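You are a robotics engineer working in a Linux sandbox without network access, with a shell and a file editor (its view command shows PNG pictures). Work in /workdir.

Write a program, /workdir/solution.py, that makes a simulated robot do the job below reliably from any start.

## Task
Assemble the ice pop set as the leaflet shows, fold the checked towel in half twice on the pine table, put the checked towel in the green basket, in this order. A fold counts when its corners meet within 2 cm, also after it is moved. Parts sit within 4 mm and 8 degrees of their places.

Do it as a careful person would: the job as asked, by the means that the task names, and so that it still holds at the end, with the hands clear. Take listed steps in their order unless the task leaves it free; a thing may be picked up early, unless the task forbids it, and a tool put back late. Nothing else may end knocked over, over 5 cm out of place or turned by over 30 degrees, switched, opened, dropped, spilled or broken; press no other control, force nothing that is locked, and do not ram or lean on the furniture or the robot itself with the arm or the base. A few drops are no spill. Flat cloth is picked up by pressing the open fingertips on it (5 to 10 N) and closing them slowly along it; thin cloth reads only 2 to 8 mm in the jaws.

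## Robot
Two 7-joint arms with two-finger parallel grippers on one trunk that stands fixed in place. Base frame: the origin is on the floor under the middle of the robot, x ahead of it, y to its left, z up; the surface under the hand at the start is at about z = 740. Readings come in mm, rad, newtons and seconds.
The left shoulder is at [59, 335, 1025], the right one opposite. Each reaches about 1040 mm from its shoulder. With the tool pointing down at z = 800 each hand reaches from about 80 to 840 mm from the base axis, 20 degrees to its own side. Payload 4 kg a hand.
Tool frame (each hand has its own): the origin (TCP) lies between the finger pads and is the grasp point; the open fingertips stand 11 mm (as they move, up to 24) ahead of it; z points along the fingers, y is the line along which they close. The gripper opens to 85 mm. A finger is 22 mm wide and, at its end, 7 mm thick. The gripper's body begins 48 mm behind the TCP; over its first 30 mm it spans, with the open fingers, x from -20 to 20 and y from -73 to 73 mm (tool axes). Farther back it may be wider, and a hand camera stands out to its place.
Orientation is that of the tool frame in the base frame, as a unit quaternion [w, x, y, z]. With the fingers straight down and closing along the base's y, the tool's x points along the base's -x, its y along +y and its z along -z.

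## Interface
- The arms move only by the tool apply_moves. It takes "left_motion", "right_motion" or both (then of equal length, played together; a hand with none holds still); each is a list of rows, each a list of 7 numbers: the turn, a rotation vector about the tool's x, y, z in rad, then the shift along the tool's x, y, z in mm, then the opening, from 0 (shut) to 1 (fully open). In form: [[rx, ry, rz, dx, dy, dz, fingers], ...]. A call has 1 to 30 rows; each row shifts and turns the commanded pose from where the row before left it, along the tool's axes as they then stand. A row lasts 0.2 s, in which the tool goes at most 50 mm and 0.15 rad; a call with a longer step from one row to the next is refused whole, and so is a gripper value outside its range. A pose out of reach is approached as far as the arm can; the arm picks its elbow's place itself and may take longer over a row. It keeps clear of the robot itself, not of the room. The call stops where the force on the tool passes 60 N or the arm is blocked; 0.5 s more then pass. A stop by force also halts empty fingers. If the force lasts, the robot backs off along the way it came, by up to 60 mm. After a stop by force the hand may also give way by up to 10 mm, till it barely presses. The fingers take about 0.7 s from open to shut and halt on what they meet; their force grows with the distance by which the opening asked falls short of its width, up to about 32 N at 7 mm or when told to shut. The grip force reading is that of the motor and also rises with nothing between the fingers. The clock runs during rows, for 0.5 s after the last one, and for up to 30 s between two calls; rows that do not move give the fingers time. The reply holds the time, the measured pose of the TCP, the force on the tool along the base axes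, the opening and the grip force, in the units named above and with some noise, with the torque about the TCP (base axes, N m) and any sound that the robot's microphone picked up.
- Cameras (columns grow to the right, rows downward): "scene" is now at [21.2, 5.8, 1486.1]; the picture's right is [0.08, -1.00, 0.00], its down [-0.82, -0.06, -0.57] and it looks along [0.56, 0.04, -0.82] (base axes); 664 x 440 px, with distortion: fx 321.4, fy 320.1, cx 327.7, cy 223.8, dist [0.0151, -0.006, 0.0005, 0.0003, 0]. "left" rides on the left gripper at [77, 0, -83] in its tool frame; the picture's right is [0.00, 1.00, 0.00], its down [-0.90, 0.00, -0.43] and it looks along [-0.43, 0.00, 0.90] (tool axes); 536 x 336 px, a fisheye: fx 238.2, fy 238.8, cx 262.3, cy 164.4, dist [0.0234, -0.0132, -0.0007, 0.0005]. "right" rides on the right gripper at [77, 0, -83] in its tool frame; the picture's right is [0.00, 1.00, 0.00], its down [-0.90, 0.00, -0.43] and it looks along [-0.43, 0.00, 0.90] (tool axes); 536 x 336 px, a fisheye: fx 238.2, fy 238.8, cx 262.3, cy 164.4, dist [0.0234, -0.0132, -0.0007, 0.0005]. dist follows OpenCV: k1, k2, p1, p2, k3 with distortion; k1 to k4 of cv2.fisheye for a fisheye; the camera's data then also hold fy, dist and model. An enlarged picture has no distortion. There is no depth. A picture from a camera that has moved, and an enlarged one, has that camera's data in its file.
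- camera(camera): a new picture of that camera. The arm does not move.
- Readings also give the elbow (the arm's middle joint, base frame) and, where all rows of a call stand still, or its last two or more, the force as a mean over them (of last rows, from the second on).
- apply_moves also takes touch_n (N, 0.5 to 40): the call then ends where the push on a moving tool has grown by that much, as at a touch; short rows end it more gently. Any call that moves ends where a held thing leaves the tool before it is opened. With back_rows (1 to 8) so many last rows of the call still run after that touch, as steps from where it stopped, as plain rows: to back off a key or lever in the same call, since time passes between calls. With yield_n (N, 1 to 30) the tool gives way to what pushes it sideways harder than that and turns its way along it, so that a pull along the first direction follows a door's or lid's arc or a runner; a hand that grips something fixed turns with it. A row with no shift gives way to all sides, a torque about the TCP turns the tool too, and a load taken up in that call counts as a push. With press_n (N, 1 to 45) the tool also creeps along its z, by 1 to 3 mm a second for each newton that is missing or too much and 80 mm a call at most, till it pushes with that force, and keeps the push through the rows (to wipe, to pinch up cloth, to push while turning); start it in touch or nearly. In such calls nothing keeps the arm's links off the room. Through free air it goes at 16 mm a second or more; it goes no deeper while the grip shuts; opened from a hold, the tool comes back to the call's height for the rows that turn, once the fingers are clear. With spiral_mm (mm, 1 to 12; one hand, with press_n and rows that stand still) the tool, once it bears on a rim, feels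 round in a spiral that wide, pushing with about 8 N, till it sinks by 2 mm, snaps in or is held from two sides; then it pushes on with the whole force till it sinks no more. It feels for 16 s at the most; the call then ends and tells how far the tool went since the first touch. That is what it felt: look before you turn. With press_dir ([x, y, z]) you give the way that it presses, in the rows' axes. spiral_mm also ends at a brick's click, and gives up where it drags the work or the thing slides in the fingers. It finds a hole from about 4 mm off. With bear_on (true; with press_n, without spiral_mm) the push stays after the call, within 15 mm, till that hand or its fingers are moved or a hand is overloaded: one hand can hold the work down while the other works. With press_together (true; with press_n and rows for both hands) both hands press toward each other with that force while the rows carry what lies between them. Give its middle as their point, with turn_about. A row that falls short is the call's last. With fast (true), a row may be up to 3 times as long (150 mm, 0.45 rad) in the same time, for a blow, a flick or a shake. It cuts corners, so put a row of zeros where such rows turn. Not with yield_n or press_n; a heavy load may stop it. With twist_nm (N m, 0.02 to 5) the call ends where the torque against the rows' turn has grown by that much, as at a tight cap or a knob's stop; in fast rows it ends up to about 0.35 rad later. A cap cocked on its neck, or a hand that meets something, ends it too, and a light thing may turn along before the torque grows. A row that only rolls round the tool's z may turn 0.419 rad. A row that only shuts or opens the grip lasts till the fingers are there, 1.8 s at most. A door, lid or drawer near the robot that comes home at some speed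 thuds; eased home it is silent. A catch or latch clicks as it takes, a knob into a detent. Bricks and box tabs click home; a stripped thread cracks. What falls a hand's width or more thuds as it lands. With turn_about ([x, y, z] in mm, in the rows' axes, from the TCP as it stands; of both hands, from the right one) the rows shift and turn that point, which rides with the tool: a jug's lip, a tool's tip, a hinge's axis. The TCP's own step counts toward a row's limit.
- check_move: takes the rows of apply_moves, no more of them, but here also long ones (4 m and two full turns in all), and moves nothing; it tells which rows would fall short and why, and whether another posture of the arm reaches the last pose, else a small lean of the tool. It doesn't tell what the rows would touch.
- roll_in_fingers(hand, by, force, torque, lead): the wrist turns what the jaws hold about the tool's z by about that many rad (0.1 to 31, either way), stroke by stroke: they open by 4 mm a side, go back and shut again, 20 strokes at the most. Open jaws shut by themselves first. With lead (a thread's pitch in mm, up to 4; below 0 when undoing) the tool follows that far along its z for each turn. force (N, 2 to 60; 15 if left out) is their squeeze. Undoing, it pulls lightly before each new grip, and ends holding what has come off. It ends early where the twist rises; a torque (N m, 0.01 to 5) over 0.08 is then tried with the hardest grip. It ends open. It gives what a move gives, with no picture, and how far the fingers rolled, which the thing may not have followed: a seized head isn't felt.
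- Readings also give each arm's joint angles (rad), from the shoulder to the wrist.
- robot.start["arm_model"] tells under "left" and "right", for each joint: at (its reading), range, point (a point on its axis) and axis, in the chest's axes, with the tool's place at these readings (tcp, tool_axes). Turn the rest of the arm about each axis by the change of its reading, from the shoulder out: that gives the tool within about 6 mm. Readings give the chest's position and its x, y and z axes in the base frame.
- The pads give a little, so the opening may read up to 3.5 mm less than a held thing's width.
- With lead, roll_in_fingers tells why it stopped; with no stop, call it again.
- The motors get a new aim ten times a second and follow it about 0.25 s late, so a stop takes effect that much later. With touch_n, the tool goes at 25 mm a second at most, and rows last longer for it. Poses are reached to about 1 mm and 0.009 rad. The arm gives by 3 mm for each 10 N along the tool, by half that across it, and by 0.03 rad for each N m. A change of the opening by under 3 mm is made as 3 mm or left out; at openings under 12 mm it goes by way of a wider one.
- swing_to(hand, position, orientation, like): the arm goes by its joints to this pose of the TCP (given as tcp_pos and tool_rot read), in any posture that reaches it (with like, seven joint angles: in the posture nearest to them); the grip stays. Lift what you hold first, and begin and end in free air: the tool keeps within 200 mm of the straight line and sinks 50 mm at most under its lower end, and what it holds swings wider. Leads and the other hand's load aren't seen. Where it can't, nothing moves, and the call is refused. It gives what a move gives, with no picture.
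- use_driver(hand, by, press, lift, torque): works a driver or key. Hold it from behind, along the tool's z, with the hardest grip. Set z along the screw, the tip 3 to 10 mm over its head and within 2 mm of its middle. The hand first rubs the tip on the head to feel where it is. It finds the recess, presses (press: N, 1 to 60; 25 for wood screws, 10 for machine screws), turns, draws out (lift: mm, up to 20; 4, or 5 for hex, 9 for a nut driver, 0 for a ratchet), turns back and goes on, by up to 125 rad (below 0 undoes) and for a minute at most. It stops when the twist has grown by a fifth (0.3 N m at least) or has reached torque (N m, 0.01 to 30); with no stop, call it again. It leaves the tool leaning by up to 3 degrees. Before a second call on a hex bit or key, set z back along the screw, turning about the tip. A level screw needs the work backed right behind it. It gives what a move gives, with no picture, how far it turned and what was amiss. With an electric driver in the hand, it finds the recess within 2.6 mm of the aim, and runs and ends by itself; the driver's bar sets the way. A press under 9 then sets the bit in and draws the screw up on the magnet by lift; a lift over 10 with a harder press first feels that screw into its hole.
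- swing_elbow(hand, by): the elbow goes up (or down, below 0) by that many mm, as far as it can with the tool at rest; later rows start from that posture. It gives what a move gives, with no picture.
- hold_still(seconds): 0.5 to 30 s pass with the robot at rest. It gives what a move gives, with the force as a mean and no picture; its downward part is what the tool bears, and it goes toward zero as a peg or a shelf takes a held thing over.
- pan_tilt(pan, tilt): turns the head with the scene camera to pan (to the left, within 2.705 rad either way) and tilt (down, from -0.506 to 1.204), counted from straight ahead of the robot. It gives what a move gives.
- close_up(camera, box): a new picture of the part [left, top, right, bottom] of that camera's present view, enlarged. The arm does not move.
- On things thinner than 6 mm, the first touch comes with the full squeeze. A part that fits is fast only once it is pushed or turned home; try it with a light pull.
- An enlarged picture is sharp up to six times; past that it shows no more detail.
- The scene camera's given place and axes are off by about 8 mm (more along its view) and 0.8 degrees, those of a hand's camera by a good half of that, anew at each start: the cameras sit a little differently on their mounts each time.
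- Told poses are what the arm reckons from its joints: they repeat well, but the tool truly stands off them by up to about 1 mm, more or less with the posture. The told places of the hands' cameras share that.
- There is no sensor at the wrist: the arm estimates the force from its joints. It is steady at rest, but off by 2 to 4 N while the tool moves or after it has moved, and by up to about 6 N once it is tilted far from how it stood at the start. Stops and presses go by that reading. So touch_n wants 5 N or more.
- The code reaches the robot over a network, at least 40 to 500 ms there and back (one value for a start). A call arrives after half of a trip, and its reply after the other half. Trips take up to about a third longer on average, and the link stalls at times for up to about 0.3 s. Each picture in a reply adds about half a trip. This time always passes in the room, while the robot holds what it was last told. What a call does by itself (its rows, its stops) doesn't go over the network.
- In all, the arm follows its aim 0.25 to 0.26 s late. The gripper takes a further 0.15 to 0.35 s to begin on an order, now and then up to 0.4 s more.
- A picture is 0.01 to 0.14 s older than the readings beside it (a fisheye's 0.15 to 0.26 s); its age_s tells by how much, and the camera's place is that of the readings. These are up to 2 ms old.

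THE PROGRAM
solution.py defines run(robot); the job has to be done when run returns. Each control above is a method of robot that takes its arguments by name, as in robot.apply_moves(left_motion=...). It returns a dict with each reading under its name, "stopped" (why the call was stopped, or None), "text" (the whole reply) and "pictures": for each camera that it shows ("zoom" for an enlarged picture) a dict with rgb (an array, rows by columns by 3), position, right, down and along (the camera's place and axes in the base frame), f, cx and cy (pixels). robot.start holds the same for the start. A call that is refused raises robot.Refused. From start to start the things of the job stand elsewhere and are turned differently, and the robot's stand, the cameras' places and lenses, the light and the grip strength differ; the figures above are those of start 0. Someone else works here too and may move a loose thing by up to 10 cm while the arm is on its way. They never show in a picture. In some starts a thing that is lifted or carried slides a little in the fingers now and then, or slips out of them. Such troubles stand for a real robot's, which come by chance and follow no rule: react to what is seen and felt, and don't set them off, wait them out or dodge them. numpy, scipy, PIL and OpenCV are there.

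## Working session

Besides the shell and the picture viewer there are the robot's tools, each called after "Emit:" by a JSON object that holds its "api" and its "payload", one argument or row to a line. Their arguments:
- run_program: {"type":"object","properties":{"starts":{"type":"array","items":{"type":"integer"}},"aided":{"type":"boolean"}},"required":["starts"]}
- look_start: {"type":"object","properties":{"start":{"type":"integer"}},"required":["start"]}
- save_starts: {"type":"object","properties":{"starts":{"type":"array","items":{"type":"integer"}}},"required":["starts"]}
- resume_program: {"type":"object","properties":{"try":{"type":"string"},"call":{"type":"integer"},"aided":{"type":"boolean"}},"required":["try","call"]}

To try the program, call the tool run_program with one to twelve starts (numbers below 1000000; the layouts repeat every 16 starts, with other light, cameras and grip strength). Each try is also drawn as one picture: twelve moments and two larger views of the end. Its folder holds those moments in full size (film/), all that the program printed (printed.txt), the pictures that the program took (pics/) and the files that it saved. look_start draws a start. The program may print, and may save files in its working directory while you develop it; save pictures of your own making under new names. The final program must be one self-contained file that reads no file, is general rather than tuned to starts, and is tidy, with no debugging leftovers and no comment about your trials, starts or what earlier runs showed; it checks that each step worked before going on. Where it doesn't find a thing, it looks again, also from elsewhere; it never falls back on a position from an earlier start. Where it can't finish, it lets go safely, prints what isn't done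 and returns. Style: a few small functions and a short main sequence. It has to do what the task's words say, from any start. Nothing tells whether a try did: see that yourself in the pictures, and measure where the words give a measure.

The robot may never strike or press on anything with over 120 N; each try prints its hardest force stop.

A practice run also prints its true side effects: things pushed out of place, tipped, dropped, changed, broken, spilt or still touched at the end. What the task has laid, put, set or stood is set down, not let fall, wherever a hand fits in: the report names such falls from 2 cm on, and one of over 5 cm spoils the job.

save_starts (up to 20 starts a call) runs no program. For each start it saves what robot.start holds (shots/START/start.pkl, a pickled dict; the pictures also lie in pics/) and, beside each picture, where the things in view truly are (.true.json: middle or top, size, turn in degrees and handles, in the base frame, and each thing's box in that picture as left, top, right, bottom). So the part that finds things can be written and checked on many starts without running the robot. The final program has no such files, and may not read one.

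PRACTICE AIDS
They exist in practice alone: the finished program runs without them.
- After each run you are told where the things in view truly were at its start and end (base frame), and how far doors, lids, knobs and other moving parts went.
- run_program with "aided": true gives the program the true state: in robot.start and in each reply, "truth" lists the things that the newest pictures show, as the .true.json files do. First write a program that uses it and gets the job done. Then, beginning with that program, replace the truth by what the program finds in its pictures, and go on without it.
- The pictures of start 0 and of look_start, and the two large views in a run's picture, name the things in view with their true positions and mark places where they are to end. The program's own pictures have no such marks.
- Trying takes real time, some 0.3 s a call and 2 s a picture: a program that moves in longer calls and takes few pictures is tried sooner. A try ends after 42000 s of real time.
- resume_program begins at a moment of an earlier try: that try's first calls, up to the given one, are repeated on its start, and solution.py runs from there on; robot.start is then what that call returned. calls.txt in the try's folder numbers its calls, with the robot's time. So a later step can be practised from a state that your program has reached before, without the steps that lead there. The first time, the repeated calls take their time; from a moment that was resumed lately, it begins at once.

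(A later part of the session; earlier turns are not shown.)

Emit:
{"api": "run_program", "payload": {
  "starts": [0,1,2,3,4,5,6,7,9,10,11,15],
  "aided": true
}}

```text
start 0: the program ran to its end; ended at 63 s after 34 calls; force stops 0; side effects: dish towel is still touched; picture: runs/013_start0/film.png
truly, at the start (base frame, mm): ice pop rack middle [349.0, 328.0, 765.0], turned -87.0 degrees; ice pop mold middle [440.0, 379.0, 790.0], turned 166.0 degrees; red pop stick middle [599.0, 382.0, 784.0], turned -156.0 degrees; ice pop mold middle [541.0, 519.0, 781.0], turned 151.0 degrees; orange pop stick middle [619.0, 504.0, 784.0], turned -91.0 degrees; ice pop mold middle [565.0, 309.0, 790.0], turned -104.0 degrees; green pop stick middle [642.0, 214.0, 784.0], turned 94.0 degrees; ice pop mold middle [572.0, 192.0, 756.0], turned 174.0 degrees; purple pop stick middle [404.0, 508.0, 784.0], turned -136.0 degrees; small yellow funnel middle [485.0, 279.0, 776.0], turned -14.0 degrees; checked towel middle [419.0, -76.0, 741.0], its own corners [[246.0, 158.0, 741.0], [285.0, -331.0, 744.0], [591.0, -312.0, 741.0], [560.0, 180.0, 741.0]], 98% lying open; pine table top [660.0, 555.0, 740.0], turned 90.0 degrees; towel basket top [848.0, 31.0, 744.0], turned -93.0 degrees; blue tub middle [555.0, 596.0, 762.0], turned -90.0 degrees; white clothespin middle [430.0, 595.0, 748.0], turned -87.0 degrees; green clothespin middle [370.0, 595.0, 748.0], turned -95.0 degrees
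truly, at the end (base frame, mm): ice pop rack middle [349.0, 328.0, 765.0], turned -87.0 degrees; ice pop mold middle [440.0, 379.0, 790.0], turned 166.0 degrees; red pop stick middle [599.0, 382.0, 784.0], turned -156.0 degrees; ice pop mold middle [541.0, 519.0, 781.0], turned 151.0 degrees; orange pop stick middle [619.0, 504.0, 784.0], turned -91.0 degrees; ice pop mold middle [565.0, 309.0, 790.0], turned -104.0 degrees; green pop stick middle [678.0, 218.0, 756.0], turned 94.0 degrees; ice pop mold middle [593.0, 192.0, 756.0], turned 9.0 degrees; purple pop stick middle [404.0, 508.0, 784.0], turned -136.0 degrees; small yellow funnel middle [485.0, 279.0, 776.0], turned -14.0 degrees; checked towel middle [475.0, -28.0, 745.0], its own corners [[397.0, 86.0, 743.0], [402.0, 94.0, 750.0], [402.0, 94.0, 756.0], [400.0, 85.0, 741.0]], 25% lying open; pine table top [660.0, 555.0, 740.0], turned 90.0 degrees; towel basket top [848.0, 31.0, 744.0], turned -93.0 degrees; drying board middle [500.0, 370.0, 771.0], turned -90.0 degrees; green basket middle [848.0, 31.0, 765.0], turned -93.0 degrees; white clothespin middle [430.0, 595.0, 748.0], turned -87.0 degrees
EXC

start 1: the program ran to its end; ended at 70 s after 35 calls; force stops 0; side effects: none; picture: runs/013_start1/film.png
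truly, at the start (base frame, mm): ice pop rack middle [307.0, 303.0, 765.0], turned -87.0 degrees; ice pop mold middle [440.0, 407.0, 780.0], turned -75.0 degrees; red pop stick middle [627.0, 205.0, 784.0], turned 101.0 degrees; ice pop mold middle [498.0, 361.0, 790.0], turned 28.0 degrees; orange pop stick middle [438.0, 292.0, 769.0], turned -46.0 degrees; ice pop mold middle [558.0, 265.0, 790.0], turned -58.0 degrees; green pop stick middle [640.0, 114.0, 784.0], turned 66.0 degrees; ice pop mold middle [378.0, 116.0, 780.0], turned 138.0 degrees; purple pop stick middle [600.0, 392.0, 784.0], turned 140.0 degrees; small yellow funnel middle [550.0, 136.0, 772.0], turned 109.0 degrees; checked towel middle [417.0, -188.0, 741.0], its own corners [[248.0, 49.0, 741.0], [278.0, -440.0, 744.0], [585.0, -427.0, 741.0], [563.0, 65.0, 741.0]], 98% lying open; pine table top [660.0, 455.0, 740.0], turned 90.0 degrees; towel basket top [812.0, -161.0, 744.0], turned -98.0 degrees; drying board middle [500.0, 270.0, 771.0], turned -90.0 degrees; white clothespin middle [430.0, 495.0, 748.0], turned -87.0 degrees; blue tub middle [555.0, 495.0, 762.0], turned -90.0 degrees
truly, at the end (base frame, mm): ice pop rack middle [307.0, 303.0, 765.0], turned -87.0 degrees; ice pop mold middle [440.0, 407.0, 780.0], turned -75.0 degrees; red pop stick middle [627.0, 205.0, 784.0], turned 101.0 degrees; ice pop mold middle [498.0, 361.0, 790.0], turned 28.0 degrees; orange pop stick middle [438.0, 292.0, 769.0], turned -46.0 degrees; ice pop mold middle [558.0, 265.0, 790.0], turned -58.0 degrees; green pop stick middle [640.0, 114.0, 784.0], turned 66.0 degrees; ice pop mold middle [378.0, 116.0, 780.0], turned 138.0 degrees; purple pop stick middle [600.0, 392.0, 784.0],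 turned 140.0 degrees; small yellow funnel middle [550.0, 136.0, 772.0], turned 109.0 degrees; checked towel middle [499.0, -126.0, 745.0], its own corners [[431.0, -7.0, 743.0], [451.0, 0.0, 744.0], [435.0, 0.0, 746.0], [432.0, -9.0, 741.0]], 26% lying open; pine table top [660.0, 455.0, 740.0], turned 90.0 degrees; towel basket top [812.0, -161.0, 744.0], turned -98.0 degrees; drying board middle [500.0, 270.0, 771.0], turned -90.0 degrees; white clothespin middle [430.0, 495.0, 748.0], turned -87.0 degrees; green clothespin middle [370.0, 495.0, 748.0], turned -95.0 degrees
EXC

start 2: the program ran to its end; ended at 122 s after 56 calls; force stops 0; side effects: dish towel is still touched; picture: runs/013_start2/film.png
truly, at the start (base frame, mm): ice pop rack middle [406.0, 126.0, 765.0], turned -92.0 degrees; ice pop mold middle [750.0, 244.0, 780.0], turned 81.0 degrees; red pop stick middle [552.0, 25.0, 784.0], turned -161.0 degrees; ice pop mold middle [781.0, 120.0, 780.0], turned -37.0 degrees; orange pop stick middle [730.0, 179.0, 784.0], turned 86.0 degrees; ice pop mold middle [572.0, 168.0, 790.0], turned -124.0 degrees; green pop stick middle [605.0, 90.0, 769.0], turned -130.0 degrees; ice pop mold middle [719.0, -17.0, 780.0], turned -30.0 degrees; purple pop stick middle [592.0, 237.0, 769.0], turned 83.0 degrees; small yellow funnel middle [501.0, 329.0, 766.0], turned -177.0 degrees; checked towel middle [524.0, -266.0, 741.0], its own corners [[373.0, -18.0, 741.0], [367.0, -508.0, 744.0], [674.0, -517.0, 741.0], [688.0, -24.0, 741.0]], 99% lying open; pine table top [760.0, 355.0, 740.0], turned 90.0 degrees; towel basket top [948.0, -230.0, 744.0], turned -115.0 degrees; drying board middle [600.0, 170.0, 771.0], turned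 -90.0 degrees; white clothespin middle [530.0, 395.0, 748.0], turned -87.0 degrees; green clothespin middle [470.0, 395.0, 748.0], turned -95.0 degrees
truly, at the end (base frame, mm): ice pop rack middle [406.0, 126.0, 765.0], turned -92.0 degrees; ice pop mold middle [750.0, 244.0, 780.0], turned 81.0 degrees; red pop stick middle [552.0, 25.0, 784.0], turned -161.0 degrees; ice pop mold middle [781.0, 120.0, 780.0], turned -37.0 degrees; orange pop stick middle [730.0, 179.0, 784.0], turned 86.0 degrees; ice pop mold middle [572.0, 168.0, 790.0], turned -124.0 degrees; green pop stick middle [605.0, 90.0, 769.0], turned -130.0 degrees; ice pop mold middle [719.0, -17.0, 780.0], turned -30.0 degrees; purple pop stick middle [592.0, 237.0, 769.0], turned 83.0 degrees; small yellow funnel middle [501.0, 329.0, 766.0], turned -177.0 degrees; checked towel middle [995.0, -130.0, 959.0], its own corners [[989.0, -103.0, 827.0], [1005.0, -99.0, 823.0], [1001.0, -87.0, 827.0], [990.0, -106.0, 833.0]], 7% lying open; pine table top [760.0, 355.0, 740.0], turned 90.0 degrees; towel basket top [948.0, -230.0, 744.0], turned -115.0 degrees; red clothespin middle [410.0, 395.0, 748.0], turned -84.0 degrees; green clothespin middle [470.0, 395.0, 748.0], turned -95.0 degrees; white clothespin middle [530.0, 395.0, 748.0], turned -87.0 degrees
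EXC

start 3: the program ran to its end; ended at 69 s after 30 calls; force stops 0; side effects: pine table is still touched; dish towel is still touched; picture: runs/013_start3/film.png
truly, at the start (base frame, mm): ice pop rack middle [264.0, 204.0, 765.0], turned -91.0 degrees; ice pop mold middle [610.0, 233.0, 780.0], turned -69.0 degrees; red pop stick middle [386.0, 233.0, 769.0], turned -73.0 degrees; ice pop mold middle [460.0, 287.0, 790.0], turned 135.0 degrees; orange pop stick middle [584.0, 325.0, 784.0], turned 105.0 degrees; ice pop mold middle [378.0, 27.0, 780.0], turned 172.0 degrees; green pop stick middle [498.0, 216.0, 769.0], turned -83.0 degrees; ice pop mold middle [356.0, 365.0, 780.0], turned 13.0 degrees; purple pop stick middle [578.0, 137.0, 784.0], turned 82.0 degrees; small yellow funnel middle [371.0, 303.0, 776.0], turned -7.0 degrees; checked towel middle [376.0, -237.0, 741.0], its own corners [[225.0, 11.0, 741.0], [219.0, -479.0, 744.0], [526.0, -488.0, 741.0], [540.0, 5.0, 741.0]], 98% lying open; pine table top [610.0, 405.0, 740.0], turned 90.0 degrees; towel basket top [719.0, -198.0, 744.0], turned -92.0 degrees; drying board middle [450.0, 220.0, 771.0], turned -90.0 degrees; blue tub middle [505.0, 445.0, 762.0], turned -90.0 degrees; green basket middle [719.0, -198.0, 765.0], turned -92.0 degrees
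truly, at the end (base frame, mm): ice pop rack middle [264.0, 204.0, 765.0], turned -91.0 degrees; ice pop mold middle [610.0, 233.0, 780.0], turned -69.0 degrees; red pop stick middle [386.0, 233.0, 769.0], turned -73.0 degrees; ice pop mold middle [460.0, 287.0, 790.0], turned 135.0 degrees; orange pop stick middle [584.0, 325.0, 784.0], turned 105.0 degrees; ice pop mold middle [378.0, 27.0, 780.0], turned 172.0 degrees; green pop stick middle [498.0, 216.0, 769.0], turned -83.0 degrees; ice pop mold middle [356.0, 365.0, 780.0], turned 13.0 degrees; purple pop stick middle [578.0, 137.0, 784.0], turned 82.0 degrees; small yellow funnel middle [371.0, 303.0, 776.0], turned -7.0 degrees; checked towel middle [454.0, -297.0, 742.0], its own corners [[400.0, -47.0, 743.0], [368.0, -530.0, 748.0], [371.0, -530.0, 741.0], [401.0, -49.0, 741.0]], 51% lying open; pine table top [610.0, 405.0, 740.0], turned 90.0 degrees; towel basket top [719.0, -198.0, 744.0], turned -92.0 degrees; drying board middle [450.0, 220.0, 771.0], turned -90.0 degrees; white clothespin middle [380.0, 445.0, 748.0], turned -87.0 degrees; green clothespin middle [320.0, 445.0, 748.0], turned -95.0 degrees
EXC

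start 4: the program ran to its end; ended at 146 s after 62 calls; force stops 0; side effects: none; picture: runs/013_start4/film.png
truly, at the start (base frame, mm): ice pop rack middle [359.0, 257.0, 765.0], turned -74.0 degrees; ice pop mold middle [476.0, 132.0, 790.0], turned 108.0 degrees; red pop stick middle [622.0, 189.0, 798.0], turned -90.0 degrees; ice pop mold middle [545.0, 140.0, 790.0], turned -105.0 degrees; orange pop stick middle [622.0, 313.0, 798.0], turned -90.0 degrees; ice pop mold middle [459.0, 251.0, 790.0], turned 4.0 degrees; green pop stick middle [684.0, 250.0, 784.0], turned -167.0 degrees; ice pop mold middle [651.0, 34.0, 780.0], turned -34.0 degrees; purple pop stick middle [694.0, 158.0, 784.0], turned 6.0 degrees; small yellow funnel middle [489.0, 313.0, 776.0], turned -21.0 degrees; checked towel middle [489.0, -232.0, 741.0], its own corners [[343.0, 19.0, 741.0], [327.0, -471.0, 744.0], [634.0, -486.0, 741.0], [657.0, 7.0, 741.0]], 97% lying open; pine table top [710.0, 405.0, 740.0], turned 90.0 degrees; towel basket top [849.0, -189.0, 744.0], turned -69.0 degrees; drying board middle [550.0, 220.0, 771.0], turned -90.0 degrees; white clothespin middle [480.0, 445.0, 748.0], turned -87.0 degrees; green clothespin middle [420.0, 445.0, 748.0], turned -95.0 degrees
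truly, at the end (base frame, mm): ice pop rack middle [359.0, 257.0, 765.0], turned -74.0 degrees; ice pop mold middle [476.0, 132.0, 790.0], turned 108.0 degrees; red pop stick middle [622.0, 189.0, 798.0], turned -90.0 degrees; ice pop mold middle [545.0, 140.0, 790.0], turned -105.0 degrees; orange pop stick middle [622.0, 313.0, 798.0], turned -90.0 degrees; ice pop mold middle [459.0, 251.0, 790.0], turned 4.0 degrees; green pop stick middle [684.0, 250.0, 784.0], turned -167.0 degrees; ice pop mold middle [651.0, 34.0, 780.0], turned -34.0 degrees; purple pop stick middle [694.0, 158.0, 784.0], turned 6.0 degrees; small yellow funnel middle [489.0, 313.0, 776.0], turned -21.0 degrees; checked towel middle [851.0, -205.0, 747.0], its own corners [[956.0, -302.0, 747.0], [948.0, -263.0, 745.0], [971.0, -272.0, 745.0], [956.0, -300.0, 745.0]], 28% lying open; pine table top [710.0, 405.0, 740.0], turned 90.0 degrees; towel basket top [849.0, -190.0, 744.0], turned -69.0 degrees; green clothespin middle [420.0, 445.0, 748.0], turned -95.0 degrees; red clothespin middle [360.0, 445.0, 748.0], turned -84.0 degrees; white clothespin middle [480.0, 445.0, 748.0], turned -87.0 degrees

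start 5: the program ran to its end; ended at 2 s after 4 calls; force stops 0; side effects: none; picture: runs/013_start5/film.png
truly, at the start (base frame, mm): ice pop rack middle [314.0, 304.0, 765.0], turned -96.0 degrees; ice pop mold middle [686.0, 149.0, 780.0], turned 141.0 degrees; red pop stick middle [547.0, 361.0, 769.0], turned -20.0 degrees; ice pop mold middle [677.0, 417.0, 780.0], turned 156.0 degrees; orange pop stick middle [432.0, 294.0, 769.0], turned -25.0 degrees; ice pop mold middle [446.0, 413.0, 780.0], turned -53.0 degrees; green pop stick middle [400.0, 118.0, 784.0], turned -79.0 degrees; ice pop mold middle [670.0, 266.0, 780.0], turned -139.0 degrees; purple pop stick middle [477.0, 220.0, 769.0], turned 120.0 degrees; small yellow funnel middle [473.0, 130.0, 771.0], turned 45.0 degrees; checked towel middle [426.0, -206.0, 741.0], its own corners [[262.0, 34.0, 741.0], [282.0, -455.0, 744.0], [589.0, -449.0, 741.0], [577.0, 44.0, 741.0]], 98% lying open; pine table top [660.0, 455.0, 740.0], turned 90.0 degrees; towel basket top [766.0, -121.0, 744.0], turned -94.0 degrees; drying board middle [500.0, 270.0, 771.0], turned -90.0 degrees; white clothespin middle [430.0, 495.0, 748.0], turned -87.0 degrees; green clothespin middle [370.0, 495.0, 748.0], turned -95.0 degrees
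truly, at the end (base frame, mm): ice pop rack middle [314.0, 304.0, 765.0], turned -96.0 degrees; ice pop mold middle [686.0, 149.0, 780.0], turned 141.0 degrees; red pop stick middle [547.0, 361.0, 769.0], turned -20.0 degrees; ice pop mold middle [677.0, 417.0, 780.0], turned 156.0 degrees; orange pop stick middle [432.0, 294.0, 769.0], turned -25.0 degrees; ice pop mold middle [446.0, 413.0, 780.0], turned -53.0 degrees; green pop stick middle [400.0, 118.0, 784.0], turned -79.0 degrees; ice pop mold middle [670.0, 266.0, 780.0], turned -139.0 degrees; purple pop stick middle [477.0, 220.0, 769.0], turned 120.0 degrees; small yellow funnel middle [473.0, 130.0, 771.0], turned 45.0 degrees; checked towel middle [426.0, -206.0, 741.0], its own corners [[262.0, 34.0, 741.0], [282.0, -455.0, 744.0], [589.0, -449.0, 741.0], [577.0, 44.0, 741.0]], 98% lying open; pine table top [660.0, 455.0, 740.0], turned 90.0 degrees; towel basket top [766.0, -121.0, 744.0], turned -94.0 degrees; drying board middle [500.0, 270.0, 771.0], turned -90.0 degrees; white clothespin middle [430.0, 495.0, 748.0], turned -87.0 degrees; green clothespin middle [370.0, 495.0, 748.0], turned -95.0 degrees
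EXC

start 6: the program ran to its end; ended at 100 s after 46 calls; force stops 0; side effects: none; picture: runs/013_start6/film.png
truly, at the start (base frame, mm): ice pop rack middle [307.0, 282.0, 765.0], turned -89.0 degrees; ice pop mold middle [660.0, 431.0, 780.0], turned 47.0 degrees; red pop stick middle [400.0, 205.0, 784.0], turned 105.0 degrees; ice pop mold middle [637.0, 369.0, 780.0], turned 91.0 degrees; orange pop stick middle [541.0, 379.0, 769.0], turned -38.0 degrees; ice pop mold middle [423.0, 451.0, 790.0], turned 40.0 degrees; green pop stick middle [640.0, 244.0, 784.0], turned 37.0 degrees; ice pop mold middle [505.0, 160.0, 780.0], turned -37.0 degrees; purple pop stick middle [534.0, 296.0, 769.0], turned 155.0 degrees; small yellow funnel middle [441.0, 347.0, 776.0], turned 0.0 degrees; checked towel middle [437.0, -145.0, 741.0], its own corners [[284.0, 102.0, 741.0], [281.0, -388.0, 744.0], [588.0, -395.0, 741.0], [599.0, 98.0, 741.0]], 98% lying open; pine table top [660.0, 505.0, 740.0], turned 90.0 degrees; towel basket top [767.0, -122.0, 744.0], turned -98.0 degrees; drying board middle [498.0, 332.0, 771.0], turned -90.0 degrees; green basket middle [767.0, -122.0, 765.0], turned -98.0 degrees; white clothespin middle [430.0, 545.0, 748.0], turned -87.0 degrees
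truly, at the end (base frame, mm): ice pop rack middle [307.0, 282.0, 765.0], turned -89.0 degrees; ice pop mold middle [660.0, 431.0, 780.0], turned 47.0 degrees; red pop stick middle [400.0, 205.0, 784.0], turned 105.0 degrees; ice pop mold middle [637.0, 369.0, 780.0], turned 91.0 degrees; orange pop stick middle [541.0, 379.0, 769.0], turned -38.0 degrees; ice pop mold middle [423.0, 451.0, 790.0], turned 40.0 degrees; green pop stick middle [640.0, 244.0, 784.0], turned 37.0 degrees; ice pop mold middle [505.0, 160.0, 780.0], turned -37.0 degrees; purple pop stick middle [534.0, 296.0, 769.0], turned 155.0 degrees; small yellow funnel middle [441.0, 347.0, 776.0], turned 0.0 degrees; checked towel middle [475.0, -360.0, 733.0], its own corners [[552.0, -431.0, 743.0], [541.0, -444.0, 645.0], [544.0, -459.0, 652.0], [549.0, -430.0, 741.0]], 24% lying open; towel basket top [767.0, -122.0, 744.0], turned -98.0 degrees; drying board middle [498.0, 332.0, 771.0], turned -90.0 degrees; green clothespin middle [370.0, 545.0, 748.0], turned -95.0 degrees; white clothespin middle [430.0, 545.0, 748.0], turned -87.0 degrees; red clothespin middle [310.0, 545.0, 748.0], turned -84.0 degrees
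EXC

start 7: the program ran to its end; ended at 76 s after 35 calls; force stops 0; side effects: dish towel is still touched; picture: runs/013_start7/film.png
truly, at the start (base frame, mm): ice pop rack middle [326.0, 301.0, 765.0], turned -89.0 degrees; ice pop mold middle [448.0, 324.0, 790.0], turned 123.0 degrees; red pop stick middle [516.0, 288.0, 769.0], turned 1.0 degrees; ice pop mold middle [714.0, 410.0, 780.0], turned 112.0 degrees; orange pop stick middle [376.0, 406.0, 763.0], turned -118.0 degrees; ice pop mold middle [594.0, 150.0, 780.0], turned 157.0 degrees; green pop stick middle [543.0, 382.0, 769.0], turned -25.0 degrees; ice pop mold middle [423.0, 149.0, 780.0], turned -29.0 degrees; purple pop stick middle [636.0, 234.0, 784.0], turned -21.0 degrees; small yellow funnel middle [439.0, 231.0, 776.0], turned 69.0 degrees; checked towel middle [434.0, -133.0, 741.0], its own corners [[278.0, 112.0, 741.0], [282.0, -378.0, 744.0], [589.0, -381.0, 741.0], [593.0, 112.0, 741.0]], 98% lying open; pine table top [660.0, 505.0, 740.0], turned 90.0 degrees; towel basket top [817.0, -65.0, 744.0], turned -107.0 degrees; drying board middle [500.0, 320.0, 771.0], turned -90.0 degrees; white clothespin middle [430.0, 545.0, 748.0], turned -87.0 degrees; green clothespin middle [370.0, 545.0, 748.0], turned -95.0 degrees
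truly, at the end (base frame, mm): ice pop rack middle [326.0, 301.0, 765.0], turned -89.0 degrees; ice pop mold middle [448.0, 324.0, 790.0], turned 123.0 degrees; red pop stick middle [516.0, 288.0, 769.0], turned 1.0 degrees; ice pop mold middle [714.0, 410.0, 780.0], turned 112.0 degrees; orange pop stick middle [376.0, 406.0, 763.0], turned -118.0 degrees; ice pop mold middle [594.0, 150.0, 780.0], turned 157.0 degrees; green pop stick middle [543.0, 382.0, 769.0], turned -25.0 degrees; ice pop mold middle [423.0, 149.0, 780.0], turned -29.0 degrees; purple pop stick middle [636.0, 234.0, 784.0], turned -21.0 degrees; small yellow funnel middle [439.0, 231.0, 776.0], turned 69.0 degrees; checked towel middle [478.0, -82.0, 746.0], its own corners [[402.0, 25.0, 743.0], [404.0, 45.0, 763.0], [401.0, 9.0, 777.0], [404.0, 23.0, 741.0]], 26% lying open; pine table top [660.0, 505.0, 740.0], turned 90.0 degrees; towel basket top [817.0, -65.0, 744.0], turned -107.0 degrees; drying board middle [500.0, 320.0, 771.0], turned -90.0 degrees; green clothespin middle [370.0, 545.0, 748.0], turned -95.0 degrees; white clothespin middle [430.0, 545.0, 748.0], turned -87.0 degrees
EXC

start 9: the program ran to its end; ended at 85 s after 44 calls; force stops 0; side effects: none; picture: runs/013_start9/film.png
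truly, at the start (base frame, mm): ice pop rack middle [297.0, 289.0, 765.0], turned -93.0 degrees; ice pop mold middle [418.0, 171.0, 790.0], turned 134.0 degrees; red pop stick middle [632.0, 144.0, 784.0], turned -145.0 degrees; ice pop mold middle [392.0, 111.0, 780.0], turned -79.0 degrees; orange pop stick middle [709.0, 358.0, 763.0], turned 111.0 degrees; ice pop mold middle [420.0, 368.0, 790.0], turned 171.0 degrees; green pop stick middle [509.0, 204.0, 769.0], turned 36.0 degrees; ice pop mold middle [648.0, 231.0, 780.0], turned 115.0 degrees; purple pop stick middle [599.0, 355.0, 763.0], turned 109.0 degrees; small yellow funnel middle [412.0, 257.0, 776.0], turned 52.0 degrees; checked towel middle [429.0, -188.0, 741.0], its own corners [[254.0, 44.0, 741.0], [297.0, -444.0, 744.0], [603.0, -423.0, 741.0], [568.0, 69.0, 741.0]], 98% lying open; pine table top [660.0, 455.0, 740.0], turned 90.0 degrees; towel basket top [768.0, -128.0, 744.0], turned -71.0 degrees; blue tub middle [555.0, 495.0, 762.0], turned -90.0 degrees; drying board middle [493.0, 280.0, 771.0], turned -89.0 degrees; white clothespin middle [430.0, 495.0, 748.0], turned -87.0 degrees
truly, at the end (base frame, mm): ice pop rack middle [297.0, 289.0, 765.0], turned -93.0 degrees; ice pop mold middle [418.0, 171.0, 790.0], turned 134.0 degrees; red pop stick middle [632.0, 144.0, 784.0], turned -145.0 degrees; ice pop mold middle [392.0, 111.0, 780.0], turned -79.0 degrees; orange pop stick middle [709.0, 358.0, 763.0], turned 111.0 degrees; ice pop mold middle [420.0, 368.0, 790.0], turned 171.0 degrees; green pop stick middle [509.0, 204.0, 769.0], turned 36.0 degrees; ice pop mold middle [648.0, 231.0, 780.0], turned 115.0 degrees; purple pop stick middle [599.0, 355.0, 763.0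], turned 109.0 degrees; small yellow funnel middle [412.0, 257.0, 776.0], turned 52.0 degrees; checked towel middle [469.0, -394.0, 741.0], its own corners [[391.0, -272.0, 743.0], [398.0, -274.0, 744.0], [399.0, -278.0, 746.0], [394.0, -275.0, 741.0]], 25% lying open; pine table top [660.0, 455.0, 740.0], turned 90.0 degrees; towel basket top [768.0, -128.0, 744.0], turned -71.0 degrees; drying board middle [493.0, 280.0, 771.0], turned -89.0 degrees; white clothespin middle [430.0, 495.0, 748.0], turned -87.0 degrees; green clothespin middle [370.0, 495.0, 748.0], turned -95.0 degrees
EXC

start 10: the program ran to its end; ended at 53 s after 29 calls; force stops 0; side effects: dish towel is still touched; picture: runs/013_start10/film.png
truly, at the start (base frame, mm): ice pop rack middle [363.0, 212.0, 765.0], turned -85.0 degrees; ice pop mold middle [482.0, 318.0, 790.0], turned -55.0 degrees; red pop stick middle [651.0, 99.0, 784.0], turned -171.0 degrees; ice pop mold middle [613.0, 37.0, 780.0], turned -177.0 degrees; orange pop stick middle [668.0, 353.0, 784.0], turned 172.0 degrees; ice pop mold middle [531.0, 64.0, 780.0], turned 122.0 degrees; green pop stick middle [461.0, 90.0, 784.0], turned -20.0 degrees; ice pop mold middle [473.0, 259.0, 790.0], turned -159.0 degrees; purple pop stick middle [687.0, 185.0, 784.0], turned 173.0 degrees; small yellow funnel middle [572.0, 160.0, 776.0], turned 64.0 degrees; checked towel middle [475.0, -230.0, 741.0], its own corners [[341.0, 28.0, 741.0], [302.0, -461.0, 745.0], [608.0, -490.0, 741.0], [655.0, 0.0, 741.0]], 98% lying open; pine table top [710.0, 405.0, 740.0], turned 90.0 degrees; towel basket top [804.0, -199.0, 744.0], turned -85.0 degrees; drying board middle [550.0, 220.0, 771.0],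 turned -90.0 degrees; blue tub middle [605.0, 445.0, 762.0], turned -90.0 degrees; white clothespin middle [480.0, 445.0, 748.0], turned -87.0 degrees
truly, at the end (base frame, mm): ice pop rack middle [363.0, 212.0, 765.0], turned -85.0 degrees; ice pop mold middle [482.0, 318.0, 790.0], turned -55.0 degrees; red pop stick middle [651.0, 99.0, 784.0], turned -171.0 degrees; ice pop mold middle [613.0, 37.0, 780.0], turned -177.0 degrees; orange pop stick middle [668.0, 353.0, 784.0], turned 172.0 degrees; ice pop mold middle [531.0, 64.0, 780.0], turned 122.0 degrees; green pop stick middle [461.0, 90.0, 784.0], turned -20.0 degrees; ice pop mold middle [473.0, 259.0, 790.0], turned -159.0 degrees; purple pop stick middle [687.0, 185.0, 784.0], turned 173.0 degrees; small yellow funnel middle [572.0, 160.0, 776.0], turned 64.0 degrees; checked towel middle [509.0, -303.0, 743.0], its own corners [[451.0, -54.0, 743.0], [455.0, -504.0, 783.0], [433.0, -490.0, 766.0], [453.0, -55.0, 741.0]], 48% lying open; pine table top [710.0, 405.0, 740.0], turned 90.0 degrees; towel basket top [804.0, -199.0, 744.0], turned -85.0 degrees; green clothespin middle [420.0, 445.0, 748.0], turned -95.0 degrees; red clothespin middle [360.0, 445.0, 748.0], turned -84.0 degrees; white clothespin middle [480.0, 445.0, 748.0], turned -87.0 degrees
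EXC

start 11: the program ran to its end; ended at 63 s after 29 calls; force stops 0; side effects: dish towel is still touched; picture: runs/013_start11/film.png
truly, at the start (base frame, mm): ice pop rack middle [276.0, 319.0, 765.0], turned -93.0 degrees; ice pop mold middle [463.0, 409.0, 790.0], turned -123.0 degrees; red pop stick middle [587.0, 152.0, 784.0], turned 134.0 degrees; ice pop mold middle [386.0, 354.0, 790.0], turned 23.0 degrees; orange pop stick middle [389.0, 417.0, 769.0], turned 170.0 degrees; ice pop mold middle [602.0, 317.0, 780.0], turned -52.0 degrees; green pop stick middle [547.0, 243.0, 759.0], turned 85.0 degrees; ice pop mold middle [466.0, 174.0, 780.0], turned -126.0 degrees; purple pop stick middle [565.0, 393.0, 784.0], turned -128.0 degrees; small yellow funnel middle [382.0, 258.0, 776.0], turned -90.0 degrees; checked towel middle [381.0, -118.0, 741.0], its own corners [[220.0, 124.0, 741.0], [234.0, -366.0, 745.0], [541.0, -363.0, 741.0], [534.0, 131.0, 741.0]], 98% lying open; pine table top [610.0, 505.0, 740.0], turned 90.0 degrees; towel basket top [709.0, -132.0, 744.0], turned -81.0 degrees; blue tub middle [505.0, 545.0, 762.0], turned -90.0 degrees; white clothespin middle [380.0, 545.0, 748.0], turned -87.0 degrees; green clothespin middle [320.0, 545.0, 748.0], turned -95.0 degrees
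truly, at the end (base frame, mm): ice pop rack middle [276.0, 319.0, 765.0], turned -93.0 degrees; ice pop mold middle [463.0, 409.0, 790.0], turned -123.0 degrees; red pop stick middle [587.0, 152.0, 784.0], turned 134.0 degrees; ice pop mold middle [386.0, 354.0, 790.0], turned 23.0 degrees; orange pop stick middle [389.0, 417.0, 769.0], turned 170.0 degrees; ice pop mold middle [602.0, 317.0, 780.0], turned -52.0 degrees; green pop stick middle [547.0, 243.0, 759.0], turned 85.0 degrees; ice pop mold middle [466.0, 174.0, 780.0], turned -126.0 degrees; purple pop stick middle [565.0, 393.0, 784.0], turned -128.0 degrees; small yellow funnel middle [382.0, 258.0, 776.0], turned -90.0 degrees; checked towel middle [461.0, -201.0, 742.0], its own corners [[400.0, 46.0, 743.0], [384.0, -428.0, 749.0], [376.0, -430.0, 741.0], [404.0, 46.0, 741.0]], 50% lying open; pine table top [610.0, 505.0, 740.0], turned 90.0 degrees; towel basket top [709.0, -132.0, 744.0], turned -81.0 degrees; drying board middle [450.0, 320.0, 771.0], turned -90.0 degrees; white clothespin middle [380.0, 545.0, 748.0], turned -87.0 degrees; green clothespin middle [320.0, 545.0, 748.0], turned -95.0 degrees
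EXC

start 15: the program ran to its end; ended at 121 s after 55 calls; force stops 0; side effects: dish towel is still touched; picture: runs/013_start15/film.png
truly, at the start (base frame, mm): ice pop rack middle [414.0, 252.0, 765.0], turned -112.0 degrees; ice pop mold middle [690.0, 59.0, 780.0], turned 100.0 degrees; red pop stick middle [538.0, 172.0, 769.0], turned 100.0 degrees; ice pop mold middle [745.0, 178.0, 780.0], turned -146.0 degrees; orange pop stick middle [656.0, 140.0, 769.0], turned 176.0 degrees; ice pop mold middle [599.0, 159.0, 790.0], turned -134.0 degrees; green pop stick middle [586.0, 84.0, 784.0], turned -149.0 degrees; ice pop mold middle [467.0, 67.0, 780.0], turned -4.0 degrees; purple pop stick middle [736.0, 350.0, 784.0], turned 109.0 degrees; small yellow funnel middle [540.0, 291.0, 776.0], turned -47.0 degrees; checked towel middle [511.0, -223.0, 741.0], its own corners [[355.0, 22.0, 741.0], [359.0, -468.0, 744.0], [666.0, -470.0, 741.0], [669.0, 23.0, 741.0]], 96% lying open; pine table top [760.0, 405.0, 740.0], turned 90.0 degrees; towel basket top [930.0, -151.0, 744.0], turned -67.0 degrees; drying board middle [600.0, 220.0, 771.0], turned -90.0 degrees; green clothespin middle [470.0, 445.0, 748.0], turned -95.0 degrees; white clothespin middle [530.0, 445.0, 748.0], turned -87.0 degrees
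truly, at the end (base frame, mm): ice pop rack middle [414.0, 252.0, 765.0], turned -112.0 degrees; ice pop mold middle [690.0, 59.0, 780.0], turned 100.0 degrees; red pop stick middle [538.0, 172.0, 769.0], turned 100.0 degrees; ice pop mold middle [745.0, 178.0, 780.0], turned -146.0 degrees; orange pop stick middle [656.0, 140.0, 769.0], turned 176.0 degrees; ice pop mold middle [599.0, 159.0, 790.0], turned -134.0 degrees; green pop stick middle [586.0, 84.0, 784.0], turned -149.0 degrees; ice pop mold middle [467.0, 67.0, 780.0], turned -4.0 degrees; purple pop stick middle [736.0, 350.0, 784.0], turned 109.0 degrees; small yellow funnel middle [540.0, 291.0, 776.0], turned -47.0 degrees; checked towel middle [473.0, -439.0, 754.0], its own corners [[516.0, -548.0, 757.0], [530.0, -541.0, 794.0], [538.0, -537.0, 801.0], [495.0, -549.0, 746.0]], 23% lying open; pine table top [760.0, 405.0, 740.0], turned 90.0 degrees; towel basket top [930.0, -151.0, 744.0], turned -67.0 degrees; red clothespin middle [410.0, 445.0, 748.0], turned -84.0 degrees; green clothespin middle [470.0, 445.0, 748.0], turned -95.0 degrees; white clothespin middle [530.0, 445.0, 748.0], turned -87.0 degrees
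EXC
```

```bash
cd /workdir && cat > o.sh <<'E'
#!/bin/bash
# o.sh RUN [width]: compact out.txt of all starts of a run
cd /workdir; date; for d in $(ls -dv runs/$1_*); do echo "== $d"; grep -vE '^Traceback|^  File|^    |^$|^END' $d/out.txt | sed "s/, /,/g; s/'//g" | cut -c1-${2:-200}; done
E
chmod +x o.sh; ./o.sh 013 230
```

```text
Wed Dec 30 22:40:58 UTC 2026
== runs/013_start0
{pe: 115,over: 35,off: 0,pull: 0,spin: 0,off2: 0}
pinch w [2.3,2.3]
33 fold1 GAPS [4,8,495,498,500,493] open 0.5 top 757 rel [[38,-494,5],[38,-499,-2],[3,-2,-2]]
  slide F [-0.1  3.8  7. ] z 756.3
44 slid GAPS [3,14,495,493,494,494] open 0.51 top 749 rel [[22,-495,-6],[23,-494,-20],[3,-1,-2]]
  over 31.0 yaw 2.4 L,W 494 157
51 flat GAPS [3,14,495,493,494,494] open 0.51 top 749 rel [[22,-495,-6],[23,-494,-20],[3,-1,-2]]
  flat w 2.3 slant 5 flap 27.5 F [ 3.3 -5.9 -5.2]
56 top2 GAPS [3,107,293,372,371,293] open 0.28 top 983 rel [[75,-190,211],[31,-284,238],[3,-1,-2]]
60 down2 GAPS [3,19,20,39,37,22] open 0.25 top 787 rel [[7,5,19],[8,-3,37],[3,-1,-2]]
  62.6  apply r [475.9  80.8 782.5] F [-0.4,-3.6,0.5] w 13.5 0.0 q [ 1.   1.1  0.2  0.9  0.2  1.4 -0.9] right hand out of reach,approached as far as the arm can: row 2 (row 2: the arm would meet the other arm; short by 12.0 mm and
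<run_path>.Mishap: the right hand was stopped (out of reach)
== runs/013_start1
{pe: 135,over: 35,off: -15,pull: 0,spin: 0,off2: 0}
pinch w [2.5,2.5]
38 fold1 GAPS [3,9,494,497,500,491] open 0.5 top 759 rel [[25,-494,4],[30,-500,-1],[2,-3,-1]]
  slide F [1.1 0.4 1.1] z 758.7
49 slid GAPS [3,24,496,488,490,494] open 0.51 top 760 rel [[-4,-496,4],[-23,-490,-10],[1,-2,-2]]
  over 25.5 yaw -2.9 L,W 491 157
56 flat GAPS [3,24,496,488,490,494] open 0.51 top 760 rel [[-4,-496,4],[-23,-490,-10],[1,-2,-2]]
  flat w 2.8 slant 15 flap 18.4 F [ 0.3 -0.2  4.2]
62 top2 GAPS [3,20,338,346,346,338] open 0.29 top 981 rel [[8,-241,238],[-9,-252,237],[1,-2,-2]]
66 down2 GAPS [3,16,37,38,36,38] open 0.26 top 782 rel [[19,-1,32],[3,-4,36],[1,-2,-2]]
  69.9  apply r [490.9  30.  818.6] F [1.3,2.4,1.0] w 13.6 0.1 q [ 1.1  1.2  0.3  0.8  0.4  1.6 -1. ] right hand out of reach,approached as far as the arm can: row 7 (row 7: the arm would meet the other arm; short by 11.0 mm and 0
<run_path>.Mishap: the right hand was stopped (out of reach)
== runs/013_start2
{pe: 115,over: 45,off: 0,pull: 0,spin: 0,off2: 0}
pinch w [2.9,2.0]
46 fold1 GAPS [4,8,496,497,500,493] open 0.51 top 755 rel [[-6,-496,5],[-6,-500,-2],[2,-3,-2]]
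  slide F [-0.7  3.   7.1] z 756.2
58 slid GAPS [3,22,490,474,476,488] open 0.5 top 748 rel [[22,-490,-20],[21,-475,-37],[1,-2,-2]]
  over 32.0 yaw 2.2 L,W 486 155
65 flat GAPS [3,22,490,474,476,488] open 0.5 top 748 rel [[22,-490,-20],[21,-475,-37],[1,-2,-2]]
  flat w 2.9 slant 35 flap 23.1 F [-0.9 -4.1 -1.3]
72 top2 GAPS [3,42,334,343,344,334] open 0.28 top 981 rel [[12,-237,236],[23,-270,212],[1,-2,-2]]
77 down2 GAPS [3,60,38,42,43,39] open 0.24 top 781 rel [[28,20,18],[9,-37,21],[2,-2,-2]]
87 fold2 GAPS [3,7,27,29,27,28] open 0.28 top 757 rel [[7,26,-2],[6,26,5],[1,-2,-2]]
  slide F [-0.6  2.9  7.4] z 757.4
102 slid GAPS [3,7,27,29,27,28] open 0.26 top 754 rel [[7,26,-2],[6,26,5],[2,-2,-2]]
  over 32.0 yaw -0.4 L,W 241 156
110 flat GAPS [3,7,27,29,27,28] open 0.26 top 754 rel [[7,26,-2],[6,26,5],[2,-2,-2]]
  flat w 14.5 slant 45 flap 21.2 F [-1.6 -3.8 -2.2]
  slants [70,70,45,45,45]
116 hang GAPS [26,16,6,45,18,31] open 0.05 top 1074 rel [[-5,2,-4],[-8,17,2],[9,-25,3]]
  122.1  apply r [ 959.7 -110.1 1065.9] F [-1.2,0.0,-1.0] w 3.5 44.8 q [-2.7 -1.3 -1.3  0.  -0.9  1.1 -1. ] right hand out of reach,approached as far as the arm can: row 21 (row 21: joint 4 at its end (1 is at the shoulder); short
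<run_path>.Mishap: the right hand was stopped (out of reach)
== runs/013_start3
{pe: 135,over: 45,off: 0,pull: 0,spin: 0,off2: 0}
pinch w [2.9,1.9]
46 fold1 GAPS [14,9,489,496,496,489] open 0.51 top 760 rel [[-11,-489,-12],[-6,-496,-17],[-1,0,-14]]
  slide F [ 0.9  2.  -0.6] z 762.0
57 slid GAPS [3,6,494,494,496,492] open 0.52 top 747 rel [[-40,-493,4],[-38,-495,-2],[1,-2,-2]]
  over 22.0 yaw -4.6 L,W 495 156
65 flat GAPS [3,6,494,494,496,492] open 0.52 top 747 rel [[-40,-493,4],[-38,-495,-2],[1,-2,-2]]
  flat w 31.9 slant 20 flap 14.5 F [ -0.2   8.4 -24.6]
  69.1  apply r [ 433.  -541.5  736.9] F [3.2,0.5,-8.3] w 36.4 42.6 q [-1.2  1.2 -0.3  1.6 -0.7  1.2  1.2] stopped in row 5 (right hand): the arm was blocked (hand on something outside); the commanded pose is now the measured one
<run_path>.Mishap: the right hand was stopped (stopped in row 5 (right hand): the arm was blocked (hand on something outside); the commanded pose is now the measured one)
== runs/013_start4
{pe: 115,over: 35,off: -15,pull: 0,spin: 1,off2: 0}
pinch w [2.3,2.3]
47 fold1 GAPS [6,8,495,497,501,491] open 0.51 top 758 rel [[-22,-495,3],[-20,-501,-2],[4,-4,-2]]
  slide F [-1.2  0.4  2.9] z 756.6
59 slid GAPS [4,14,497,495,497,495] open 0.52 top 749 rel [[5,-497,0],[7,-497,-14],[4,-2,-2]]
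  over 30.5 yaw 0.4 L,W 496 158
67 flat GAPS [4,14,497,495,497,495] open 0.52 top 749 rel [[5,-497,0],[7,-497,-14],[4,-2,-2]]
  flat w 30.7 slant 25 flap 23.0 F [ -3.1   3.  -20.9]
75 top2 GAPS [4,28,322,347,347,322] open 0.29 top 977 rel [[6,-230,226],[6,-257,234],[3,-2,-2]]
79 down2 GAPS [4,25,15,39,38,16] open 0.27 top 778 rel [[6,0,14],[6,-15,35],[3,-2,-2]]
90 fold2 GAPS [4,2,5,9,5,9] open 0.27 top 769 rel [[-3,4,1],[-2,4,3],[3,-2,-2]]
  slide F [0.7 1.2 7.7] z 758.1
111 slid GAPS [4,10,10,20,16,14] open 0.25 top 758 rel [[10,-2,2],[11,-10,8],[-4,1,-1]]
  over 28.0 yaw -0.1 L,W 222 165
119 flat GAPS [4,10,10,20,16,14] open 0.25 top 758 rel [[10,-2,2],[11,-10,8],[-4,1,-1]]
  flat w 3.5 slant 25 flap 20.3 F [ 0.2 -2.1  4.5]
  slants [25,25,25,30,30]
126 hang GAPS [49,118,30,129,120,59] open 0.08 top 1071 rel [[15,6,-26],[-6,120,0],[-44,-2,-23]]
136 in GAPS [1,35,29,42,41,28] open 0.25 top 805 rel [[3,27,-11],[25,29,17],[-1,1,-1]]
146 end GAPS [2,24,39,31,33,37] open 0.28 top 764 rel [[-8,39,-2],[15,30,-2],[0,2,-2]]
== runs/013_start5
{pe: 135,over: 35,off: 0,pull: 0,spin: 1,off2: 0}
  check: left hand would fall short: row 15 (row 15: the arm would meet the other arm; short by 10.0 mm and 0.052 rad; no clear posture reaches the last pose from here; it does with the tool turned by [0.0,0.262,0.0] rad about the
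REFUSED swing_to it found no way there; nothing moved
Refused: it found no way there; nothing moved
== runs/013_start6
{pe: 115,over: 45,off: 0,pull: 0,spin: 1,off2: 0}
pinch w [2.7,1.9]
47 fold1 GAPS [4,7,495,498,500,493] open 0.51 top 760 rel [[-4,-495,3],[-1,-500,-2],[3,-2,-2]]
  slide F [1.3 1.6 4. ] z 756.6
57 slid GAPS [4,24,491,475,477,489] open 0.5 top 756 rel [[17,-491,-19],[20,-476,-38],[3,-2,-2]]
  over 32.5 yaw 1.8 L,W 485 157
64 flat GAPS [4,24,491,475,477,489] open 0.5 top 756 rel [[17,-491,-19],[20,-476,-38],[3,-2,-2]]
  flat w 2.7 slant 10 flap 28.0 F [ 0.6 -1.  -1.8]
70 top2 GAPS [4,97,295,352,353,295] open 0.28 top 979 rel [[51,-185,225],[40,-281,211],[3,-2,-2]]
74 down2 GAPS [4,75,43,55,57,44] open 0.25 top 792 rel [[24,26,25],[17,-49,25],[3,-2,-2]]
83 fold2 GAPS [4,57,24,51,54,26] open 0.25 top 774 rel [[4,2,24],[24,-49,5],[3,-2,-2]]
  slide F [0.8 3.  9.1] z 757.8
  100.0  apply r [ 468.8 -356.8  844.9] F [0.6,-0.5,0.7] w 74.5 0.1 q [-0.4  0.6 -0.5  1.9  0.4  0.8  1.3] stopped in row 3 (right hand): the held thing left the tool; the commanded pose is now the measured one
<run_path>.Mishap: the right hand was stopped (stopped in row 3 (right hand): the held thing left the tool; the commanded pose is now the measured one)
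== runs/013_start7
{pe: 135,over: 45,off: -15,pull: 0,spin: 1,off2: 0}
pinch w [2.4,2.8]
44 fold1 GAPS [4,7,495,498,500,493] open 0.51 top 756 rel [[-5,-495,3],[-3,-500,-2],[3,-2,-2]]
  slide F [-1.   3.4  6.9] z 756.1
55 slid GAPS [3,23,490,473,476,488] open 0.5 top 750 rel [[21,-490,-21],[22,-474,-38],[2,-2,-2]]
  over 30.0 yaw 2.3 L,W 482 156
62 flat GAPS [3,23,490,473,476,488] open 0.5 top 750 rel [[21,-490,-21],[22,-474,-38],[2,-2,-2]]
  flat w 2.8 slant 10 flap 26.1 F [-1.4 -4.1 -2.6]
68 top2 GAPS [3,44,329,341,341,329] open 0.28 top 982 rel [[9,-227,238],[19,-264,216],[2,-2,-2]]
73 down2 GAPS [3,51,31,56,56,33] open 0.25 top 787 rel [[3,13,28],[7,-36,43],[2,-2,-2]]
  75.6  apply r [460.9  30.3 784.6] F [-0.1,-1.1,-0.5] w 14.0 0.1 q [ 1.2  1.2  0.4  0.9  0.3  1.6 -0.9] right hand out of reach,approached as far as the arm can: row 2 (row 2: the arm would meet the other arm; short by 11.0 mm an
<run_path>.Mishap: the right hand was stopped (out of reach)
== runs/013_start9
{pe: 115,over: 35,off: 0,pull: 0,spin: 0,off2: 0}
pinch w [2.5,2.5]
35 fold1 GAPS [5,10,494,498,501,491] open 0.51 top 760 rel [[38,-493,4],[42,-500,-2],[4,-3,-2]]
  slide F [0.7 0.1 3.1] z 756.5
46 slid GAPS [4,13,496,493,496,493] open 0.51 top 760 rel [[16,-496,-5],[20,-496,-18],[3,-3,-2]]
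  over 31.5 yaw 1.3 L,W 495 155
52 flat GAPS [4,13,496,493,496,493] open 0.51 top 760 rel [[16,-496,-5],[20,-496,-18],[3,-3,-2]]
  flat w 30.8 slant 20 flap 25.0 F [ -4.8   2.2 -20.6]
59 top2 GAPS [4,69,285,338,339,284] open 0.29 top 967 rel [[40,-196,204],[13,-257,222],[3,-3,-2]]
63 down2 GAPS [4,13,12,22,22,11] open 0.26 top 767 rel [[10,-3,7],[9,-10,18],[3,-3,-2]]
72 fold2 GAPS [5,4,8,7,10,5] open 0.26 top 756 rel [[8,-2,1],[8,-6,3],[4,-3,-2]]
  slide F [0.4 1.7 6.7] z 757.7
  84.5  apply r [ 467.6 -440.   845.4] F [-1.3,-1.2,0.2] w 85.1 0.0 q [ 0.1  0.6  0.6  1.9 -0.4  0.8 -0.9] stopped in row 3 (right hand): the held thing left the tool; the commanded pose is now the measured one
<run_path>.Mishap: the right hand was stopped (stopped in row 3 (right hand): the held thing left the tool; the commanded pose is now the measured one)
== runs/013_start10
{pe: 135,over: 35,off: 0,pull: 0,spin: 1,off2: 0}
  check: left hand would fall short: row 4,5,6,7,8,9,10,11,12,13,14,15,16 (row 4: joint 6,7 at its end (1 is at the shoulder); short by 10.0 mm and 0.122 rad; another posture of the arm reaches the last pose)
  4.1  swing l [496.7  -2.9 949.8] F [0.7,1.7,0.6] w 85.1 0.0 q [ 0.7  0.6  0.   1.3 -0.   1.2 -2.1] 
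pinch w [2.5,2.0]
33 fold1 GAPS [3,8,494,497,500,491] open 0.51 top 761 rel [[-41,-493,4],[-40,-499,-2],[1,-3,-2]]
  slide F [ 0.9 -1.7  2.6] z 758.5
43 slid GAPS [2,21,496,491,491,496] open 0.51 top 760 rel [[-19,-496,4],[-36,-490,-8],[2,0,-2]]
  over 25.5 yaw -4.5 L,W 491 156
50 flat GAPS [2,21,496,491,491,496] open 0.51 top 760 rel [[-19,-496,4],[-36,-490,-8],[2,0,-2]]
  flat w 31.6 slant 20 flap 18.0 F [ -1.6   4.2 -23.7]
  53.1  apply r [ 486.2 -536.2  760.6] F [-4.6,1.6,34.8] w 2.5 41.0 q [-1.2  1.2 -0.4  1.5 -0.6  1.1  1.1] stopped in row 5 (right hand): the arm was blocked (hand on something outside); the commanded pose is now the measured one
<run_path>.Mishap: the right hand was stopped (stopped in row 5 (right hand): the arm was blocked (hand on something outside); the commanded pose is now the measured one)
== runs/013_start11
{pe: 115,over: 45,off: -15,pull: 0,spin: 0,off2: 0}
pinch w [2.4,2.4]
38 fold1 GAPS [5,8,496,499,501,494] open 0.51 top 758 rel [[13,-496,5],[14,-501,-2],[5,-2,-2]]
  slide F [-0.2 -0.3  1.1] z 758.3
50 slid GAPS [4,17,496,493,492,496] open 0.51 top 757 rel [[-17,-496,3],[-28,-492,-10],[4,0,-2]]
  over 24.5 yaw -3.4 L,W 491 157
58 flat GAPS [4,17,496,493,492,496] open 0.51 top 757 rel [[-17,-496,3],[-28,-492,-10],[4,0,-2]]
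  flat w 32.0 slant 0 flap 20.0 F [ -5.8  -0.1 -14.4]
  63.0  apply r [ 434.1 -436.   738. ] F [-5.9,-7.6,-2.6] w 39.1 36.0 q [-0.9  1.1 -0.2  1.6 -0.6  1.1  1.1] stopped in row 5 (right hand): the arm was blocked (hand on something outside); the commanded pose is now the measured on
<run_path>.Mishap: the right hand was stopped (stopped in row 5 (right hand): the arm was blocked (hand on something outside); the commanded pose is now the measured one)
== runs/013_start15
{pe: 135,over: 45,off: 0,pull: 0,spin: 1,off2: 0}
pinch w [4.5,2.5]
46 fold1 GAPS [3,8,495,498,500,493] open 0.5 top 756 rel [[3,-495,5],[1,-500,-2],[2,-2,-2]]
  slide F [-0.4  0.2  1.9] z 759.5
58 slid GAPS [3,23,496,491,491,496] open 0.51 top 761 rel [[-12,-496,4],[-30,-490,-10],[3,0,-2]]
  over 24.5 yaw -3.6 L,W 490 156
66 flat GAPS [3,23,496,491,491,496] open 0.51 top 761 rel [[-12,-496,4],[-30,-490,-10],[3,0,-2]]
  flat w 31.6 slant 20 flap 17.1 F [ -2.8   1.7 -22.8]
72 top2 GAPS [4,21,317,327,326,318] open 0.28 top 976 rel [[8,-222,227],[-11,-230,231],[4,0,-1]]
77 down2 GAPS [4,14,23,18,18,21] open 0.26 top 775 rel [[20,-1,13],[6,1,17],[4,0,-1]]
88 fold2 GAPS [4,12,17,4,5,13] open 0.26 top 763 rel [[17,1,2],[5,1,3],[4,0,-1]]
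  slide F [2.3 0.3 5.2] z 758.4
109 slid GAPS [8,15,12,19,13,9] open 0.24 top 758 rel [[-12,0,1],[-3,-10,8],[-5,5,-4]]
  over 32.0 yaw -1.5 L,W 233 157
117 flat GAPS [8,15,12,19,13,9] open 0.24 top 758 rel [[-12,0,1],[-3,-10,8],[-5,5,-4]]
  flat w 32.5 slant 35 flap 22.5 F [  2.6   6.7 -14.5]
  slants [35,35,35,45,50]
  120.7  apply r [ 455.  -532.8  804.1] F [0.2,-0.7,-0.9] w 4.8 6.1 q [-1.4  1.2 -0.4  1.7 -0.8  1.1  1.3] stopped in row 4 (right hand): the held thing left the tool; the commanded pose is now the measured one
<run_path>.Mishap: the right hand was stopped (stopped in row 4 (right hand): the held thing left the tool; the commanded pose is now the measured one)
```

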